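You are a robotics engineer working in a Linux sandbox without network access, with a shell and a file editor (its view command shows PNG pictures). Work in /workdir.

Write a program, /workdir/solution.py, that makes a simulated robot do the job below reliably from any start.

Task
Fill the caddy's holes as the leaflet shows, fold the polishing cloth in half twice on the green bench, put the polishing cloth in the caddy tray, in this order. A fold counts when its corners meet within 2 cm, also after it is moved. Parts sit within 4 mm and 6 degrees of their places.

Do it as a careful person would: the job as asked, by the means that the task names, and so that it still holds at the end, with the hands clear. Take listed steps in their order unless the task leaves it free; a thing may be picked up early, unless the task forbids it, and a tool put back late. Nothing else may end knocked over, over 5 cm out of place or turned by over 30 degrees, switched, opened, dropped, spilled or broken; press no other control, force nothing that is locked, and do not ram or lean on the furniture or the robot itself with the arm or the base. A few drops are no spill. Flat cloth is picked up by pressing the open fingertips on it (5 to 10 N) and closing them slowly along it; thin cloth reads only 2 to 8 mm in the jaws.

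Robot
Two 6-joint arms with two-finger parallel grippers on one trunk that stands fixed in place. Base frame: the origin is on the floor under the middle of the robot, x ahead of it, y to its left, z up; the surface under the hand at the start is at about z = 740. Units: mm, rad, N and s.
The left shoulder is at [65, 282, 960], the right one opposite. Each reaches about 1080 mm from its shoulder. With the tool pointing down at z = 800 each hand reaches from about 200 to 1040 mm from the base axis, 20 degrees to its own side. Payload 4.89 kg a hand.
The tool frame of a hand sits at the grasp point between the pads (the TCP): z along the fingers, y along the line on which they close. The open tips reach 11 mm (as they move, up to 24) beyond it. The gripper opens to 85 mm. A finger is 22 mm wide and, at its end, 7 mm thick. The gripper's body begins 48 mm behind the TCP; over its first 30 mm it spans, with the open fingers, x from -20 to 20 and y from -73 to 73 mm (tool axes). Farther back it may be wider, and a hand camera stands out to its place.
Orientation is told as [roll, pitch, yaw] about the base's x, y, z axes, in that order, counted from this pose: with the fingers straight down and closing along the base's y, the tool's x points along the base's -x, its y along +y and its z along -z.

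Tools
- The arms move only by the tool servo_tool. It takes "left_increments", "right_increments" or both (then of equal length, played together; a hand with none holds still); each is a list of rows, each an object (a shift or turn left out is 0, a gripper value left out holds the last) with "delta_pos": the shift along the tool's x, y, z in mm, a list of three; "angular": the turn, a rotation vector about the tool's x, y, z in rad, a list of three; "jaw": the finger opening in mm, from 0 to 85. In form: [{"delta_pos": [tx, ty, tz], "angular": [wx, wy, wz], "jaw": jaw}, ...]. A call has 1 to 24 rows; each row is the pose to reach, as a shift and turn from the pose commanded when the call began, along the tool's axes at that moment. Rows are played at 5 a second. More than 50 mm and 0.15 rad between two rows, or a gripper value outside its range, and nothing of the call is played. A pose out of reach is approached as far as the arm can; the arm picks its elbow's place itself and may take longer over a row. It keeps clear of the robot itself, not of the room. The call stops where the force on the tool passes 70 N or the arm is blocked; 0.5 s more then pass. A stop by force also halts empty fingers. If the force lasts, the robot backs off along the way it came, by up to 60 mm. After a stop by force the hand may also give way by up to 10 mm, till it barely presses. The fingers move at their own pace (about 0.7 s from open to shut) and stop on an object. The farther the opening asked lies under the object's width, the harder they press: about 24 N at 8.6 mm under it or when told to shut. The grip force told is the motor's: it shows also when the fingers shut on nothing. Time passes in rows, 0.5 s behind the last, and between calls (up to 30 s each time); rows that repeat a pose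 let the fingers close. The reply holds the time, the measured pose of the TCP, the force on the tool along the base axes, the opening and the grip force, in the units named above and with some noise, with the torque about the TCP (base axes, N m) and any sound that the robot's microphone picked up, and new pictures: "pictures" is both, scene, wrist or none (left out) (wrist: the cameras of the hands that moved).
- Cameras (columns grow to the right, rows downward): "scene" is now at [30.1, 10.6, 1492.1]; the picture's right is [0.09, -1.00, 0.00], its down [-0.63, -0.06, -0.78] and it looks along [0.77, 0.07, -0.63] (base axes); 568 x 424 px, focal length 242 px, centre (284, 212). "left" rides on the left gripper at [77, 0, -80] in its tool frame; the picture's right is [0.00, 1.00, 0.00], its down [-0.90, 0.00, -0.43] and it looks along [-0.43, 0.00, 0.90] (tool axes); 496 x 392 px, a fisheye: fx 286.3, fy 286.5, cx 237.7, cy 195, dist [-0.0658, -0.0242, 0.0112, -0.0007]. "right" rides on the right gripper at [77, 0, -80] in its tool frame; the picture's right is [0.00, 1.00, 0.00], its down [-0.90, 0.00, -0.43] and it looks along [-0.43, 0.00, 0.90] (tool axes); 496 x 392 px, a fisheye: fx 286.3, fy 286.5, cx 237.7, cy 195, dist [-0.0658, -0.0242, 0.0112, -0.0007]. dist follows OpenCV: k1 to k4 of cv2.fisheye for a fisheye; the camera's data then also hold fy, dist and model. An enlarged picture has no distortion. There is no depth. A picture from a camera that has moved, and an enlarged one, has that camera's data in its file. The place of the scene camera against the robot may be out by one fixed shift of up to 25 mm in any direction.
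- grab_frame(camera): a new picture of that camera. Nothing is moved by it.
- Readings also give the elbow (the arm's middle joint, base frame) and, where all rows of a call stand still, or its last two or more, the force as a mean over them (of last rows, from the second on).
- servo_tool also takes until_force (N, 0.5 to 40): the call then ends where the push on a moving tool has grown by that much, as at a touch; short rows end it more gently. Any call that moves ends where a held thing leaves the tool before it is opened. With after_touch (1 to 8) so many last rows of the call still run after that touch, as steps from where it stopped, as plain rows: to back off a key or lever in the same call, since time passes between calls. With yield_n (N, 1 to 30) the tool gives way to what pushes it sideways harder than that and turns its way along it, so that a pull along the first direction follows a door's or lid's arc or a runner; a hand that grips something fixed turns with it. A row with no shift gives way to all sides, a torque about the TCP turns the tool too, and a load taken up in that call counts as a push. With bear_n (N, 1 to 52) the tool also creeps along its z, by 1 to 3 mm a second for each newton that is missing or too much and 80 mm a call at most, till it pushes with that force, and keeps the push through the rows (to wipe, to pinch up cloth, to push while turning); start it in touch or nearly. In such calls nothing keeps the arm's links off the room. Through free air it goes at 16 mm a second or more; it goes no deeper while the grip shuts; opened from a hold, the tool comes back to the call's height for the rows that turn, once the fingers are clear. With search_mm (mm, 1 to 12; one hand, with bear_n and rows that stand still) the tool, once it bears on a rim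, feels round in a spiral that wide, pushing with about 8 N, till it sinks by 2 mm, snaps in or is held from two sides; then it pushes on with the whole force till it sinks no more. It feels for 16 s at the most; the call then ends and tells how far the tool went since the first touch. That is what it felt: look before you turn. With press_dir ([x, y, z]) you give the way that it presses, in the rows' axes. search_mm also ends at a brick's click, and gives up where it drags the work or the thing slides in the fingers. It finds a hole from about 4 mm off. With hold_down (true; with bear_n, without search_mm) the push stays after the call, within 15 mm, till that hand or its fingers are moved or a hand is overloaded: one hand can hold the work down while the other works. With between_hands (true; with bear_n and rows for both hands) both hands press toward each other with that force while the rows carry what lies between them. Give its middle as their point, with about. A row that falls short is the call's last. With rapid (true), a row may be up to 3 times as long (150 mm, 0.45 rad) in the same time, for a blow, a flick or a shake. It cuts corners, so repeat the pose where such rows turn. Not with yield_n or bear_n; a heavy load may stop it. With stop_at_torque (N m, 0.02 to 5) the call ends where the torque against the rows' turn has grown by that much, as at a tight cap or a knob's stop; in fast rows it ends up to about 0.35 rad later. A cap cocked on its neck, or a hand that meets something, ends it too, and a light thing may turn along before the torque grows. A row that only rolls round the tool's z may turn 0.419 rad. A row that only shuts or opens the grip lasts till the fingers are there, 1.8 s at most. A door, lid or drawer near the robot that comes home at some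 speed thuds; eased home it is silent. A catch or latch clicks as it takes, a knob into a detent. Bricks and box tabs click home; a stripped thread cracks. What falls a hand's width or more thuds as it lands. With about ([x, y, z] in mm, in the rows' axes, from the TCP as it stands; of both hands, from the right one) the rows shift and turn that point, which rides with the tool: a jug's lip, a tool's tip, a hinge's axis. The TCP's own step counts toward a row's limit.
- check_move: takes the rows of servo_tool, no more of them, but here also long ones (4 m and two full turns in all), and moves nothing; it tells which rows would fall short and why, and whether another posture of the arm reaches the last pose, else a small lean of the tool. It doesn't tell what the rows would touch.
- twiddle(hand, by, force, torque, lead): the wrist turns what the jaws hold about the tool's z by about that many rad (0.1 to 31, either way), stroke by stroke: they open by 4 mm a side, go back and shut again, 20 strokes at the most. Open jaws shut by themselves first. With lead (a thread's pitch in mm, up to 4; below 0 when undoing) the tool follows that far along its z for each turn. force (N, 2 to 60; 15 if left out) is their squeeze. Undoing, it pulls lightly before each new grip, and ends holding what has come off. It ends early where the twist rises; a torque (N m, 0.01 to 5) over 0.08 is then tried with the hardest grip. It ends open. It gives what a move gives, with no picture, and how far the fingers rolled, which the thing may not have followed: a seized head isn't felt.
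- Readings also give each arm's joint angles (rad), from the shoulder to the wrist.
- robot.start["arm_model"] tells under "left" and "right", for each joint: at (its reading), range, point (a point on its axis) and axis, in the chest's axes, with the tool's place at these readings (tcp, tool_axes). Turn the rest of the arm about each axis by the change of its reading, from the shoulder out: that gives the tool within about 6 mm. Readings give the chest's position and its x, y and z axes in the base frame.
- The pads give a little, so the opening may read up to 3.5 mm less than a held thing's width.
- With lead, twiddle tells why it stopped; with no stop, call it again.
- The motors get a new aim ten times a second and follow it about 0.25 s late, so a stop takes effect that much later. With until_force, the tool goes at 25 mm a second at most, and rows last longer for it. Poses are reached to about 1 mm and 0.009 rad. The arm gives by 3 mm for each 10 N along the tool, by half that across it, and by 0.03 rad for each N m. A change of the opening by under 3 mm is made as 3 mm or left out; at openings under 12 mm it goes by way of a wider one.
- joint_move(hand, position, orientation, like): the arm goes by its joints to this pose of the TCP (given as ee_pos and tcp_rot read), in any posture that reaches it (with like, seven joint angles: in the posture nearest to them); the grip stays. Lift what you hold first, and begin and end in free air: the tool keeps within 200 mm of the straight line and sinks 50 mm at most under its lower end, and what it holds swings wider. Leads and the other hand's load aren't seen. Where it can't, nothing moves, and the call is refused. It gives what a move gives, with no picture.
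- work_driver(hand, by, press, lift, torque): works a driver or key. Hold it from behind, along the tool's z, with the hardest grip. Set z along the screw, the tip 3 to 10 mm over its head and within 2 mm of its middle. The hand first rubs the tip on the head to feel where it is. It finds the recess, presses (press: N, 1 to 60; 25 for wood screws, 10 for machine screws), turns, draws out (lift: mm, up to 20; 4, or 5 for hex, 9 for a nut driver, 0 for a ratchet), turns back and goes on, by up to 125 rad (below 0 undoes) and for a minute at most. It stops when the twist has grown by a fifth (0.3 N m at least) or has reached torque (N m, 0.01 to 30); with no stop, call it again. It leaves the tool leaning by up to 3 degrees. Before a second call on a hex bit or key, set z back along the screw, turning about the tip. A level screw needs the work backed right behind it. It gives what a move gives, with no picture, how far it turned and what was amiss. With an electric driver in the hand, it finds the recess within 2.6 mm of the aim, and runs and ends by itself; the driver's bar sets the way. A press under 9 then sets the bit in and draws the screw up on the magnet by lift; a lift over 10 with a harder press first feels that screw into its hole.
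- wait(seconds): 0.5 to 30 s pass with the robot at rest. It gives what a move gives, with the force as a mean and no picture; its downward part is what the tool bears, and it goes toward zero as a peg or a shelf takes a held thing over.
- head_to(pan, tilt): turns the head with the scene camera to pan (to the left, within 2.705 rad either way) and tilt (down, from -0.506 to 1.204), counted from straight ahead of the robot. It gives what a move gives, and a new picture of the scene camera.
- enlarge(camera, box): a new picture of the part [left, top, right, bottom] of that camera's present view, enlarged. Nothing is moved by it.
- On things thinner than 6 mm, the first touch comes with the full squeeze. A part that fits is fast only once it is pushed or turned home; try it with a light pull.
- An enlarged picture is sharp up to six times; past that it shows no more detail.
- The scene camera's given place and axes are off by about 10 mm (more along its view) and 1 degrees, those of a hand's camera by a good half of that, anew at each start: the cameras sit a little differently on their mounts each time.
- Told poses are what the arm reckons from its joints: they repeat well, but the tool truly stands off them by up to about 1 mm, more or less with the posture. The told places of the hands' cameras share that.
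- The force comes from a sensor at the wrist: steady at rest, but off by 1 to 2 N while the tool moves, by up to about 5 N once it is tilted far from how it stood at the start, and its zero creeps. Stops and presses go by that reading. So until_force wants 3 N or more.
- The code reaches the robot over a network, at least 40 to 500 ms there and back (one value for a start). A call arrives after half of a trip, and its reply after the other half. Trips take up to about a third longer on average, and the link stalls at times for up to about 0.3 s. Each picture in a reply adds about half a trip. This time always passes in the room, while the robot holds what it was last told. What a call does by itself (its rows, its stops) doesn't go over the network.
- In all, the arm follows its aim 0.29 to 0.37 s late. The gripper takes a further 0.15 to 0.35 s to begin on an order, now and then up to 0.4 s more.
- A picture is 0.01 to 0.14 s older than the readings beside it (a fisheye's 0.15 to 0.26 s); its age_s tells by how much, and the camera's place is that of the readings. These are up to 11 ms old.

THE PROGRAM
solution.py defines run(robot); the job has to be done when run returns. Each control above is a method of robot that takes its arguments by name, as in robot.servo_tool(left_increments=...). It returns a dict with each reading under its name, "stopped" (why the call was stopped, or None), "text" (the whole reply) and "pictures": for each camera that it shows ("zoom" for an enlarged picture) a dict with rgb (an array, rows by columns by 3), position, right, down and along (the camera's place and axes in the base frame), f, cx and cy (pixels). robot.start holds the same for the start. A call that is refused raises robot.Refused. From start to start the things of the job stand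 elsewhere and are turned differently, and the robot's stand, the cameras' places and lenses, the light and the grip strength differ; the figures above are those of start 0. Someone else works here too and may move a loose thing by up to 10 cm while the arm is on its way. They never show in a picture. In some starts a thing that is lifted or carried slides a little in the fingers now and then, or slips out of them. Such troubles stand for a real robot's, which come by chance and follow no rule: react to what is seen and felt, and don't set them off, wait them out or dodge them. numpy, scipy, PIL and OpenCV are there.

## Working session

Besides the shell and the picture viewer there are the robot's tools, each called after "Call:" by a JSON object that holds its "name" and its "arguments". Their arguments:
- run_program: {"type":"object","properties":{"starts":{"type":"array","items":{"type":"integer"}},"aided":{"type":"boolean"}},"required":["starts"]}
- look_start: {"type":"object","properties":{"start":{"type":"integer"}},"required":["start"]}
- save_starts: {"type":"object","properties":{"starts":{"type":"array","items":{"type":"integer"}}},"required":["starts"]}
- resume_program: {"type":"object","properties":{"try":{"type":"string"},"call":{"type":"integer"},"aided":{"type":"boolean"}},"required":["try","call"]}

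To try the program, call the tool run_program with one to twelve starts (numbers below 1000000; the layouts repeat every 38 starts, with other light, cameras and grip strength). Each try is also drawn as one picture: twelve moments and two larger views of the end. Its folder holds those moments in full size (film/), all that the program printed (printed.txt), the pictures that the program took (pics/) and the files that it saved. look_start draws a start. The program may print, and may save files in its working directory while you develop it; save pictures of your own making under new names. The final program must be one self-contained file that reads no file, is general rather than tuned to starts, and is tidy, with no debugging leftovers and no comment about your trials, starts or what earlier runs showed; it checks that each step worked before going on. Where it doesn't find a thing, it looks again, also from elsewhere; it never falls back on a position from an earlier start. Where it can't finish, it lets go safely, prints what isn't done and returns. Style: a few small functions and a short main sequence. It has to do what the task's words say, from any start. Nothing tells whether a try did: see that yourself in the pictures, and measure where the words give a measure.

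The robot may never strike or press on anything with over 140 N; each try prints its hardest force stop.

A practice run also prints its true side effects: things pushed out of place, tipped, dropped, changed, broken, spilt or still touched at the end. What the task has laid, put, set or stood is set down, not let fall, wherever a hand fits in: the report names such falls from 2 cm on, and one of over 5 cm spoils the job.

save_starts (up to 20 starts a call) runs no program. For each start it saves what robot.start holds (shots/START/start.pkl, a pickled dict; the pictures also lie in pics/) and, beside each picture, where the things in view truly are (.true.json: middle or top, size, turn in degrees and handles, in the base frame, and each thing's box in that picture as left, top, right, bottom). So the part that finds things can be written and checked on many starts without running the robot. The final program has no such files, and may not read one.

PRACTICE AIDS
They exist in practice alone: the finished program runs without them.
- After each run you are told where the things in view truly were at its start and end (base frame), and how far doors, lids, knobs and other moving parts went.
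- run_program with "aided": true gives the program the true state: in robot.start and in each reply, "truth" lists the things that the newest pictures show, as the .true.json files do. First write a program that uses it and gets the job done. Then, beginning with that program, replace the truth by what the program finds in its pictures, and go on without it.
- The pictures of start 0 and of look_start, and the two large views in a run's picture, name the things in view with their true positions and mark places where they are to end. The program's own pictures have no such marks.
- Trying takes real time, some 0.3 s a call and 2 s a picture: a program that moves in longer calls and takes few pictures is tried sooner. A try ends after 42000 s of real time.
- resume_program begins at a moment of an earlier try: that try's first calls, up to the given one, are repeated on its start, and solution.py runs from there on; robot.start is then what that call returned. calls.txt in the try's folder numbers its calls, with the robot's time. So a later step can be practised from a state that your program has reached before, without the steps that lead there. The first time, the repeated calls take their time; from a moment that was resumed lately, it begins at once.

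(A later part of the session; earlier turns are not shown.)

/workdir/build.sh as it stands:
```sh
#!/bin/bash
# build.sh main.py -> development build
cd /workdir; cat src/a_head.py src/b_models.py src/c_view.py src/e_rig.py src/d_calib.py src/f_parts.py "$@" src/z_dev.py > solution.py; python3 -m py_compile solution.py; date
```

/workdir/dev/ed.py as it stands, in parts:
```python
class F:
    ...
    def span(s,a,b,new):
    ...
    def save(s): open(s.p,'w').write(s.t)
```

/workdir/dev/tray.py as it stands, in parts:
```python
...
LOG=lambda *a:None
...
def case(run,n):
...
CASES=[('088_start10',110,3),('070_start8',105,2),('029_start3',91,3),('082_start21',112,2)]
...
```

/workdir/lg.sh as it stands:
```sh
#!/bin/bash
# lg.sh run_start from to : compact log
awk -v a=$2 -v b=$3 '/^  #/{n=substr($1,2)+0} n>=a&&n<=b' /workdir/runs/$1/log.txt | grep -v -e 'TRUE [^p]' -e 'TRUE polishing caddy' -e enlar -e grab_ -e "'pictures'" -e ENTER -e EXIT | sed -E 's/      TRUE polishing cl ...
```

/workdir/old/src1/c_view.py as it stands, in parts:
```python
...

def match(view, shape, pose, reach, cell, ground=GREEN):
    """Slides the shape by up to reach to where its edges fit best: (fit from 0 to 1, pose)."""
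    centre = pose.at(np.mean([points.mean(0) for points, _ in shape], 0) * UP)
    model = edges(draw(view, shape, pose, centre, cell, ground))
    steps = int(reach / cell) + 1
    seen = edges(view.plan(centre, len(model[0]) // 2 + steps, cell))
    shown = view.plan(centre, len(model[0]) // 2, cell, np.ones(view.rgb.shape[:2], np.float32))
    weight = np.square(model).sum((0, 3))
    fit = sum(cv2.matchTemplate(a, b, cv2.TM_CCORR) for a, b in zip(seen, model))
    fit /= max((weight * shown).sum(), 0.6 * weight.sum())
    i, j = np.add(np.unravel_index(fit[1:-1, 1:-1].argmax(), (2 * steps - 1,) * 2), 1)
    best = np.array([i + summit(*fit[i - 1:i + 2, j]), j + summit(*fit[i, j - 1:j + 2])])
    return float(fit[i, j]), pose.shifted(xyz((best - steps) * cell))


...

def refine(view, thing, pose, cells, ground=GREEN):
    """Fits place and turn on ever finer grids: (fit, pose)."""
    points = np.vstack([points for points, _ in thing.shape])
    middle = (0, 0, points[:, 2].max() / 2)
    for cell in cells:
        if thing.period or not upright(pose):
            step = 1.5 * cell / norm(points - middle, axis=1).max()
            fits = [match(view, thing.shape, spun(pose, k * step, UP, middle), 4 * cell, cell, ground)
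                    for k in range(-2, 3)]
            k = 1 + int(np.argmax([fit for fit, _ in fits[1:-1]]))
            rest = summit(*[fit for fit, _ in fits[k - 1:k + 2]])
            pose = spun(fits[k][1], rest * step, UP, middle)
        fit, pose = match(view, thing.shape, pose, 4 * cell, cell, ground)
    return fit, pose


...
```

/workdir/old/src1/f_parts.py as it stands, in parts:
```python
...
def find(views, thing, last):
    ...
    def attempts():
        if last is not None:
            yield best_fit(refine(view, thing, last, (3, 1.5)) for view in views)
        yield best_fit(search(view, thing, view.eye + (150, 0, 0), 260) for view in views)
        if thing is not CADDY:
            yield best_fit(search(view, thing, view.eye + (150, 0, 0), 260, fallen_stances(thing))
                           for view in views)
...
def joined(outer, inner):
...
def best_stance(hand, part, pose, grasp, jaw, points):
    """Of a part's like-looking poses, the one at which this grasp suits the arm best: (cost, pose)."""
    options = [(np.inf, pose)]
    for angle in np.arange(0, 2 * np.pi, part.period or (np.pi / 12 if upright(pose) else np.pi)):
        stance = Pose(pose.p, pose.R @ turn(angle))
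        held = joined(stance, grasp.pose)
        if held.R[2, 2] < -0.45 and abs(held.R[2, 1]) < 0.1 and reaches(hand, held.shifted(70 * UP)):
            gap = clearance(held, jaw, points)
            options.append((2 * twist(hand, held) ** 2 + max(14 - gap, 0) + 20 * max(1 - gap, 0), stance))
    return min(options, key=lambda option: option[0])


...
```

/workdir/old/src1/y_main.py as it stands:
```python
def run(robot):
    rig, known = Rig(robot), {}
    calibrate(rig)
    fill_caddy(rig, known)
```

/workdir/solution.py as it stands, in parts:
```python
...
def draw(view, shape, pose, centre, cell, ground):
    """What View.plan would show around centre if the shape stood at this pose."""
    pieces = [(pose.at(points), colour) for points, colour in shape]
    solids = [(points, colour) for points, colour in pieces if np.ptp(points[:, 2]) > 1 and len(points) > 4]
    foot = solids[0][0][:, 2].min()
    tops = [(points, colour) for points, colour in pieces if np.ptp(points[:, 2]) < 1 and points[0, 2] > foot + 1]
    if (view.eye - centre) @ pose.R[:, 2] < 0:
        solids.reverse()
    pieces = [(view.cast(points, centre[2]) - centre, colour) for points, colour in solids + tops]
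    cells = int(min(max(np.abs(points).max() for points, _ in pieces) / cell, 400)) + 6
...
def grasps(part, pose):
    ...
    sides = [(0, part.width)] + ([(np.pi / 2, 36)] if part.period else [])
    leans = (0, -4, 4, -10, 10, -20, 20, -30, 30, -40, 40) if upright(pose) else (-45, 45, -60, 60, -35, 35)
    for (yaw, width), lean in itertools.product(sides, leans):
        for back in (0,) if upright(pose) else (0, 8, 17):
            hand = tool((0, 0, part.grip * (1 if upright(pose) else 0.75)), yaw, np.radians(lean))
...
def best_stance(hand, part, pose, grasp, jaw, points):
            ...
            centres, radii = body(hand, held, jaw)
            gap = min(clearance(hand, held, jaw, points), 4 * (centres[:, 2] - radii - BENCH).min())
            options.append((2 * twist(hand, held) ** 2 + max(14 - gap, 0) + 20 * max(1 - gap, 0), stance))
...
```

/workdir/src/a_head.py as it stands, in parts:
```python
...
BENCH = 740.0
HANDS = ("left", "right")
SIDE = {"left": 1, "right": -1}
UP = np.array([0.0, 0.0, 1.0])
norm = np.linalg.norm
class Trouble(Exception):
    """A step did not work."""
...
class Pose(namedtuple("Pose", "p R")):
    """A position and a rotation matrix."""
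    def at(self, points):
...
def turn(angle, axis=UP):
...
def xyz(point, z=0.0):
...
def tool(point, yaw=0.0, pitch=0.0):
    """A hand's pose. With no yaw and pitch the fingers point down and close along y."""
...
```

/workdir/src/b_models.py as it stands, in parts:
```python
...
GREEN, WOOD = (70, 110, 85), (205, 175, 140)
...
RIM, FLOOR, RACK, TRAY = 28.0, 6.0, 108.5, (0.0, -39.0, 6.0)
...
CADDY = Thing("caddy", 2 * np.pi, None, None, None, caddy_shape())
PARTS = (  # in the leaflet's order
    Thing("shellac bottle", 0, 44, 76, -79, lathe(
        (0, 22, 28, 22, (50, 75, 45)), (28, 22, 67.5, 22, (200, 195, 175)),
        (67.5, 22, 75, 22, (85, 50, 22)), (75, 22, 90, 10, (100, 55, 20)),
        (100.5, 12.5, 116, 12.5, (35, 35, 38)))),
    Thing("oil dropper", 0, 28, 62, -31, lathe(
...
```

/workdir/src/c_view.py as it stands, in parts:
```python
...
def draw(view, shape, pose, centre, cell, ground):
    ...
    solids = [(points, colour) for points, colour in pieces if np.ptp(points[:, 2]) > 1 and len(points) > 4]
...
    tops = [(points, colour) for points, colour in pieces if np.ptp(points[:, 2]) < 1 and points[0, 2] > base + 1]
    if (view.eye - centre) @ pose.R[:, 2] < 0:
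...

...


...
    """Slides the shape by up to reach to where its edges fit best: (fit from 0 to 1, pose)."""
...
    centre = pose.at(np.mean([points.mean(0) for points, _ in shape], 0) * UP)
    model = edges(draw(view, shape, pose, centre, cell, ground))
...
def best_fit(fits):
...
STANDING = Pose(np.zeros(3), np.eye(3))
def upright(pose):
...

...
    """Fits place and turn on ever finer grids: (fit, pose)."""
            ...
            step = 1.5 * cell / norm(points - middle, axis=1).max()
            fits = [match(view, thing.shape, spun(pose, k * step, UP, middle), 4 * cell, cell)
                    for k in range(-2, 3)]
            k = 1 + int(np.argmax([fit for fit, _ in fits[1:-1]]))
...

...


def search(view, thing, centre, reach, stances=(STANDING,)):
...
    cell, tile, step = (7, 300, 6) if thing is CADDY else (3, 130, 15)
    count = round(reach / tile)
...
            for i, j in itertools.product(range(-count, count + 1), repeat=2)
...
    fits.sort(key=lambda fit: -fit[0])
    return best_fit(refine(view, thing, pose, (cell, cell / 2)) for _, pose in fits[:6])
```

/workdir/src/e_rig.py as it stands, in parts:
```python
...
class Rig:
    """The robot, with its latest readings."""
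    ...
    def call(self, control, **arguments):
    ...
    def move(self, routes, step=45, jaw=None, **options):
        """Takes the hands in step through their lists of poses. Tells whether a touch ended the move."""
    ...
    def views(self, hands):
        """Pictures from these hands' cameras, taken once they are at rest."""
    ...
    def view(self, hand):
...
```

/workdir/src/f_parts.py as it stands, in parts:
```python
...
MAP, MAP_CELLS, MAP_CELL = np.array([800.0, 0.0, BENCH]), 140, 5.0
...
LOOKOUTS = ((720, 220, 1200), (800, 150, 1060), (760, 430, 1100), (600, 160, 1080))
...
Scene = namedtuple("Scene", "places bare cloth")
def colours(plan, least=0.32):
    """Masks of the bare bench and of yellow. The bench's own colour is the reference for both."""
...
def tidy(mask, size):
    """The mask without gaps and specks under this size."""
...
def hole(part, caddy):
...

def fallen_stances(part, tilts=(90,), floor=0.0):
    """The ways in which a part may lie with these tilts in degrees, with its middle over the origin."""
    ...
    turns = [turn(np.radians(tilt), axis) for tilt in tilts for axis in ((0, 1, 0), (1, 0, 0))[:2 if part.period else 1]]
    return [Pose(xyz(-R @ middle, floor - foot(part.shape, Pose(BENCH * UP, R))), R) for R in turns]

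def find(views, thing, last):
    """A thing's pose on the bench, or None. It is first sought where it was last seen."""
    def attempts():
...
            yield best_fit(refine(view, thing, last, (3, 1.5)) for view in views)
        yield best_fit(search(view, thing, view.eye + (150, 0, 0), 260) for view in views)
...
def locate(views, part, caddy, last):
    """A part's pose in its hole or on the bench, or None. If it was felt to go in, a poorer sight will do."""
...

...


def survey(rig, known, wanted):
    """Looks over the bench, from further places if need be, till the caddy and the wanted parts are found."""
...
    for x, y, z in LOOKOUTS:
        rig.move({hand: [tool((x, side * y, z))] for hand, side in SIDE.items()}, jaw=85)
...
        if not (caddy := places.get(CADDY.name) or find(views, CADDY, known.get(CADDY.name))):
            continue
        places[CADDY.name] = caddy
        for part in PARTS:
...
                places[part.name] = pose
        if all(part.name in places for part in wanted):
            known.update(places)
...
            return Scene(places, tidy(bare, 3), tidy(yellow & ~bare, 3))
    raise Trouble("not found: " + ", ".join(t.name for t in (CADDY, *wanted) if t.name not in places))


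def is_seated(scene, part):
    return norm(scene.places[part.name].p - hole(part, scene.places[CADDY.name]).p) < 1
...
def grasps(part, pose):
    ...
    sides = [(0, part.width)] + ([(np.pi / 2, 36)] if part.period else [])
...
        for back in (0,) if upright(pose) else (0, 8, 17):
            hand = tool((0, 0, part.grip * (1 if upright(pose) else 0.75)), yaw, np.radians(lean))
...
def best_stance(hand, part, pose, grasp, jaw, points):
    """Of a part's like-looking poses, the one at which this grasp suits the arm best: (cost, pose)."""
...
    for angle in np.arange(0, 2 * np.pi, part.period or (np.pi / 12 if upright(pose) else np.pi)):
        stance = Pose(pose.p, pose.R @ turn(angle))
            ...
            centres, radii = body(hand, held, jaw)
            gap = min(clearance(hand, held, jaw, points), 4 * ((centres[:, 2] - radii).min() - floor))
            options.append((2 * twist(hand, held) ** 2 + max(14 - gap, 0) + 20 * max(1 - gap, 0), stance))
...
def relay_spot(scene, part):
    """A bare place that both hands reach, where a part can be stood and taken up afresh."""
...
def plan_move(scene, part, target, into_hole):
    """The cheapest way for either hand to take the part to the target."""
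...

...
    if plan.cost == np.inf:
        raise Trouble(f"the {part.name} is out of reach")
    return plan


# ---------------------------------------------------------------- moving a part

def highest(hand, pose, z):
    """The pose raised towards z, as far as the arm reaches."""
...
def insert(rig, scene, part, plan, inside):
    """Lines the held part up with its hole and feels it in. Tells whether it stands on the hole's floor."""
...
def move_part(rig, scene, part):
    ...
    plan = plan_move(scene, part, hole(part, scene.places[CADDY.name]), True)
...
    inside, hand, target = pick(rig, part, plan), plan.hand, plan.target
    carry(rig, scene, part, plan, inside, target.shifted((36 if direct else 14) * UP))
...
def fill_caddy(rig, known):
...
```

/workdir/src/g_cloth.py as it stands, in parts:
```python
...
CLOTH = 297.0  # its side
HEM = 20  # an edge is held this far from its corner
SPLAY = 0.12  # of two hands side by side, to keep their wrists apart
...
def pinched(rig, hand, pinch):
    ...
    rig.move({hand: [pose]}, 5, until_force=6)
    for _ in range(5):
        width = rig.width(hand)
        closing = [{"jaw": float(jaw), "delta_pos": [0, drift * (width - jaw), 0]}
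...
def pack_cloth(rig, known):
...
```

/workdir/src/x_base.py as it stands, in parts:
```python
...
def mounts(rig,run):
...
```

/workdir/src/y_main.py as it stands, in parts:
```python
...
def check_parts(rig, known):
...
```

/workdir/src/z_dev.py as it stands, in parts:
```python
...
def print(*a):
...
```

View /workdir/view/a.png

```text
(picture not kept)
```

```bash
cd /workdir && python3 - <<'E'
import sys;sys.path.insert(0,'dev');from ed import F
F('c_view.py').rep("stances=(STANDING,), ground=GREEN):","stances=(STANDING,)):").rep("def refine(view, thing, pose, cells, ground=GREEN):","def refine(view, thing, pose, cells):").rep("4 * cell, cell, ground)\n                    for","4 * cell, cell)\n                    for").rep("4 * cell, cell, ground)\n    return","4 * cell, cell)\n    return").rep('''def match(view, shape, pose, reach, cell, ground=GREEN):
    """Slides the shape by up to reach to where its edges fit best: (fit from 0 to 1, pose)."""
''','''def foot(shape, pose):
    """How high a shape's lowest point is over the bench."""
    return min(pose.at(points)[:, 2].min() for points, _ in shape) - BENCH


def match(view, shape, pose, reach, cell, ground=None):
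    """Slides the shape by up to reach to where its edges fit best: (fit from 0 to 1, pose)."""
    ground = ground or (WOOD if foot(shape, pose) > 2 else GREEN)
''').rep('''    foot = solids[0][0][:, 2].min()
''','''    base = solids[0][0][:, 2].min()
''').rep("> foot + 1]","> base + 1]").span('def search(','    fits.sort','''def placings(thing, spot, stances, step):
    """The different poses, this many degrees apart, that a thing can take on a spot."""
    return [joined(Pose(spot, turn(yaw)), stance) for stance in stances
            for yaw in np.arange(0, (thing.period if upright(stance) else 2 * np.pi) + 1e-6, np.radians(step))]


def search(view, thing, centre, reach, stances=(STANDING,)):
    """The best fit of a thing that rests within reach of centre: (fit, pose)."""
    cell, tile, step = (7, 300, 6) if thing is CADDY else (3, 130, 15)
    count = round(reach / tile)
    fits = [match(view, thing.shape, pose, tile / 2 + cell, cell)
            for i, j in itertools.product(range(-count, count + 1), repeat=2)
            for pose in placings(thing, xyz(centre, BENCH) + (i * tile, j * tile, 0), stances, step)]
''').rep("(cell, cell / 2), ground) for","(cell, cell / 2)) for").save()
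F('f_parts.py').span('def foot(','def fallen_stances','').rep("floor - foot(part, Pose(np.zeros(3), R))","floor - foot(part.shape, Pose(BENCH * UP, R))").rep("        if last is not None:\n            yield","        if last is not None and foot(thing.shape, last) < 2:\n            yield").span('def survey(','def is_seated','''def find_on_caddy(views, part, caddy):
    """The pose of a part that has fallen onto the caddy, or None."""
    stances = fallen_stances(part, (0, 20, 40, 65, 90, 120, 150, 180)[:5 if part.period else 8], FLOOR)
    nearest = sorted(views, key=lambda view: norm((view.eye - caddy.p)[:2]))[:3]
    fit, pose = best_fit(search(view, part, caddy.p, 130, stances) for view in nearest)
    return pose if fit > 0.55 else None


def survey(rig, known, wanted):
    """Looks over the bench, from further places if need be, till the caddy and the wanted parts are found."""
    places, seen = {}, []
    for x, y, z in LOOKOUTS:
        rig.move({hand: [tool((x, side * y, z))] for hand, side in SIDE.items()}, jaw=85)
        seen += (views := rig.views(HANDS))
        if not (caddy := places.get(CADDY.name) or find(views, CADDY, known.get(CADDY.name))):
            continue
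        places[CADDY.name] = caddy
        for part in PARTS:
            if pose := (places.get(part.name) or locate(views, part, caddy, known.get(part.name))
                        or (x, y, z) == LOOKOUTS[-1] and find_on_caddy(seen, part, caddy)):
                places[part.name] = pose
        if all(part.name in places for part in wanted):
            known.update(places)
            bare, yellow = np.any([colours(view.plan(MAP, MAP_CELLS, MAP_CELL)) for view in seen], 0)
            return Scene(places, tidy(bare, 3), tidy(yellow & ~bare, 3))
    raise Trouble("not found: " + ", ".join(t.name for t in (CADDY, *wanted) if t.name not in places))


''').rep('''    leans = (0, -4, 4, -10, 10, -20, 20, -30, 30, -40, 40) if upright(pose) else (-45, 45, -60, 60, -35, 35)
    for (yaw, width), lean in itertools.product(sides, leans):
''','''    leans = (0, 4, 10, 20, 30, 40) if upright(pose) else (20, 35, 45, 60, 75, 90, 120, 140)
    for (yaw, width), lean in itertools.product(sides, np.union1d(leans, np.negative(leans))):
''').rep("4 * (centres[:, 2] - radii - BENCH).min())","4 * ((centres[:, 2] - radii).min() - floor))").rep("    options = [(np.inf, pose)]\n","    options, floor = [(np.inf, pose)], BENCH + foot(part.shape, pose)\n").rep('''

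# ---------------------------------------------------------------- moving a part''','''

def plan_relay(scene, part):
    """The best way to stand the part on a bare place or, if it has fallen awkwardly, to lay it there."""
    stances = [STANDING] + ([] if upright(scene.places[part.name]) else fallen_stances(part))
    plans = [plan_move(scene, part, target, False) for target in placings(part, relay_spot(scene, part), stances, 45)]
    plan = min(plans, key=lambda plan: plan.cost + (0 if plan.target and upright(plan.target) else 60))
    if plan.cost == np.inf:
        raise Trouble(f"the {part.name} is out of reach")
    return plan


# ---------------------------------------------------------------- moving a part''').span("    direct = plan.cost < 60 and","    inside, hand, target","""    direct = plan.cost < 60 and upright(plan.source) and foot(part.shape, plan.source) < 2
    plan = plan if direct else plan_relay(scene, part)
    LOG('plan',part.name,direct,plan.cost,plan.hand,plan.grasp.cost,plan.source.p,plan.target.p)
""").save()
E
cat > dev/tray2.py <<'E'
import sys;sys.path.insert(0,'/workdir/dev')
from tray import *
for run,n,k in CASES+[('082_start8',40,1),('079_start4',55,1),('070_start10',76,3)]:
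    V,caddy,T=case(run,n);part=PARTS[k];t=time.time()
    on=(run,n,k) in CASES
    seen=sum(V,[]) if on else V[0]
    pose=find_on_caddy(seen,part,caddy) if on else find(seen,part,None)
    places={CADDY.name:caddy,**{p.name:hole(p,caddy) for p in PARTS[:k]},part.name:pose}
    for p in PARTS[k+1:]: places[p.name]=Pose(xyz(T[p.name][0],BENCH),turn(np.radians(float(T[p.name][1]))))
    bare,yellow=np.any([colours(v.plan(MAP,MAP_CELLS,MAP_CELL)) for v in seen],0)
    scene=Scene(places,tidy(bare,3),tidy(yellow&~bare,3));t1=time.time()
    p=plan_relay(scene,part)
    print(run,T[part.name],round(p.cost),p.hand,p.grasp.cost,p.grasp.width,[(joined(q,p.grasp.pose).p.round(),np.degrees(np.arccos(np.clip([q.R[2,2],-joined(q,p.grasp.pose).R[2,2]],-1,1))).round()) for q in (p.source,p.target)],round(t1-t),round(time.time()-t1))
E
timeout 560 python3 dev/tray2.py
```

```text
088_start10 (array([709., -89., 764.]), '76.0', '90') 22 right 8.75 70 [(array([705., -80., 764.]), array([90., 55.])), (array([610.,  50., 772.]), array([ 0., 35.]))] 44 2
070_start8 (array([ 862., -295.,  783.]), '113.0', '124') 122 right 27.25 56 [(array([ 839., -306.,  790.]), array([120.,  45.])), (array([685., -60., 784.]), array([90., 15.]))] 35 1
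029_start3 (array([ 710., -218.,  779.]), '47.0', '20') 1 left 1.0 36 [(array([ 710., -222.,  789.]), array([0., 4.])), (array([700., -60., 783.]), array([0., 4.]))] 44 0
082_start21 (array([ 879., -346.,  782.]), '90.0', '32') 10 right 9.0 56 [(array([ 886., -348.,  798.]), array([20.,  0.])), (array([697., -61., 785.]), array([ 0., 20.]))] 33 1
082_start8 (array([755., 184., 754.]), '-165.0', '90') 46 left 31.0 28 [(array([755., 180., 771.]), array([90.,  0.])), (array([703., -63., 771.]), array([90.,  0.]))] 10 1
079_start4 (array([876., -26., 754.]), '-162.0', '90') 54 left 23.5 28 [(array([875., -21., 769.]), array([90., 30.])), (array([710., -50., 795.]), array([ 0., 60.]))] 11 1
070_start10 (array([900., 156., 758.]), '108.0', '90') 16 left 8.75 70 [(array([898., 164., 758.]), array([90., 55.])), (array([615.,  50., 772.]), array([ 0., 35.]))] 6 1
```

```bash
cd /workdir && cat > src/x3.py <<'E'
def run(robot):
    rig=Rig(robot);rig.call('wait',seconds=0.5);mounts(rig,'088_start10');known={}
    try:
        fill_caddy(rig, known)
        pack_cloth(rig, known)
        check_parts(rig, known)
    except Trouble as trouble:
        print(f"Not done: {trouble}")
E
sed -i 's/    for _ in range(5):\n        scene = survey/X/' src/g_cloth.py; python3 - <<'E'
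import sys;sys.path.insert(0,'/workdir/dev');from ed import F
F('g_cloth.py').rep("    for _ in range(5):\n        scene = survey","    for _ in range(ATTEMPTS):\n        scene = survey").rep("HEM = 20 ","ATTEMPTS = 2\nHEM = 20 ").save()
E
./build.sh src/g_cloth.py src/y_main.py src/x_base.py src/x3.py
```

```text
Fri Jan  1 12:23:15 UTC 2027
```

Call:
{"name": "resume_program", "arguments": {"try": "088_start10", "call": 114, "aided": true}}

```text
start 10: the program ran to its end; ended at 842 s after 209 calls; force stops 0; side effects: none; picture: runs/090_start10/film.png
truly, at the start (base frame, mm): polishing caddy middle [743.0, -98.0, 754.0], turned 136.0 degrees; shellac bottle middle [869.0, 162.0, 798.0], turned -70.0 degrees; oil dropper middle [849.0, 419.0, 791.0], turned 77.0 degrees; beeswax jar middle [802.0, 243.0, 767.0], turned -69.0 degrees; cork block middle [954.0, 270.0, 762.0], turned -70.0 degrees; polishing cloth middle [639.0, 262.0, 756.0], its own corners [[622.0, 374.0, 741.0], [683.0, 271.0, 741.0], [604.0, 145.0, 741.0], [646.0, 177.0, 767.0]], 22% lying open; green bench top [878.0, 30.0, 740.0], turned -90.0 degrees; caddy tray top [770.0, -70.0, 746.0], turned 136.0 degrees
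truly, at the end (base frame, mm): polishing caddy middle [743.0, -98.0, 754.0], turned 136.0 degrees; shellac bottle middle [725.0, -232.0, 804.0], turned -87.0 degrees; oil dropper middle [689.0, -198.0, 797.0], turned -38.0 degrees; beeswax jar middle [650.0, -160.0, 773.0], turned -97.0 degrees; cork block middle [608.0, -119.0, 768.0], turned -44.0 degrees; polishing cloth middle [767.0, -75.0, 749.0], its own corners [[769.0, 23.0, 754.0], [768.0, 22.0, 747.0], [762.0, 25.0, 747.0], [768.0, 23.0, 753.0]], 27% lying open; green bench top [878.0, 30.0, 740.0], turned -90.0 degrees; caddy tray top [770.0, -70.0, 746.0], turned 136.0 degrees
real 1353
```

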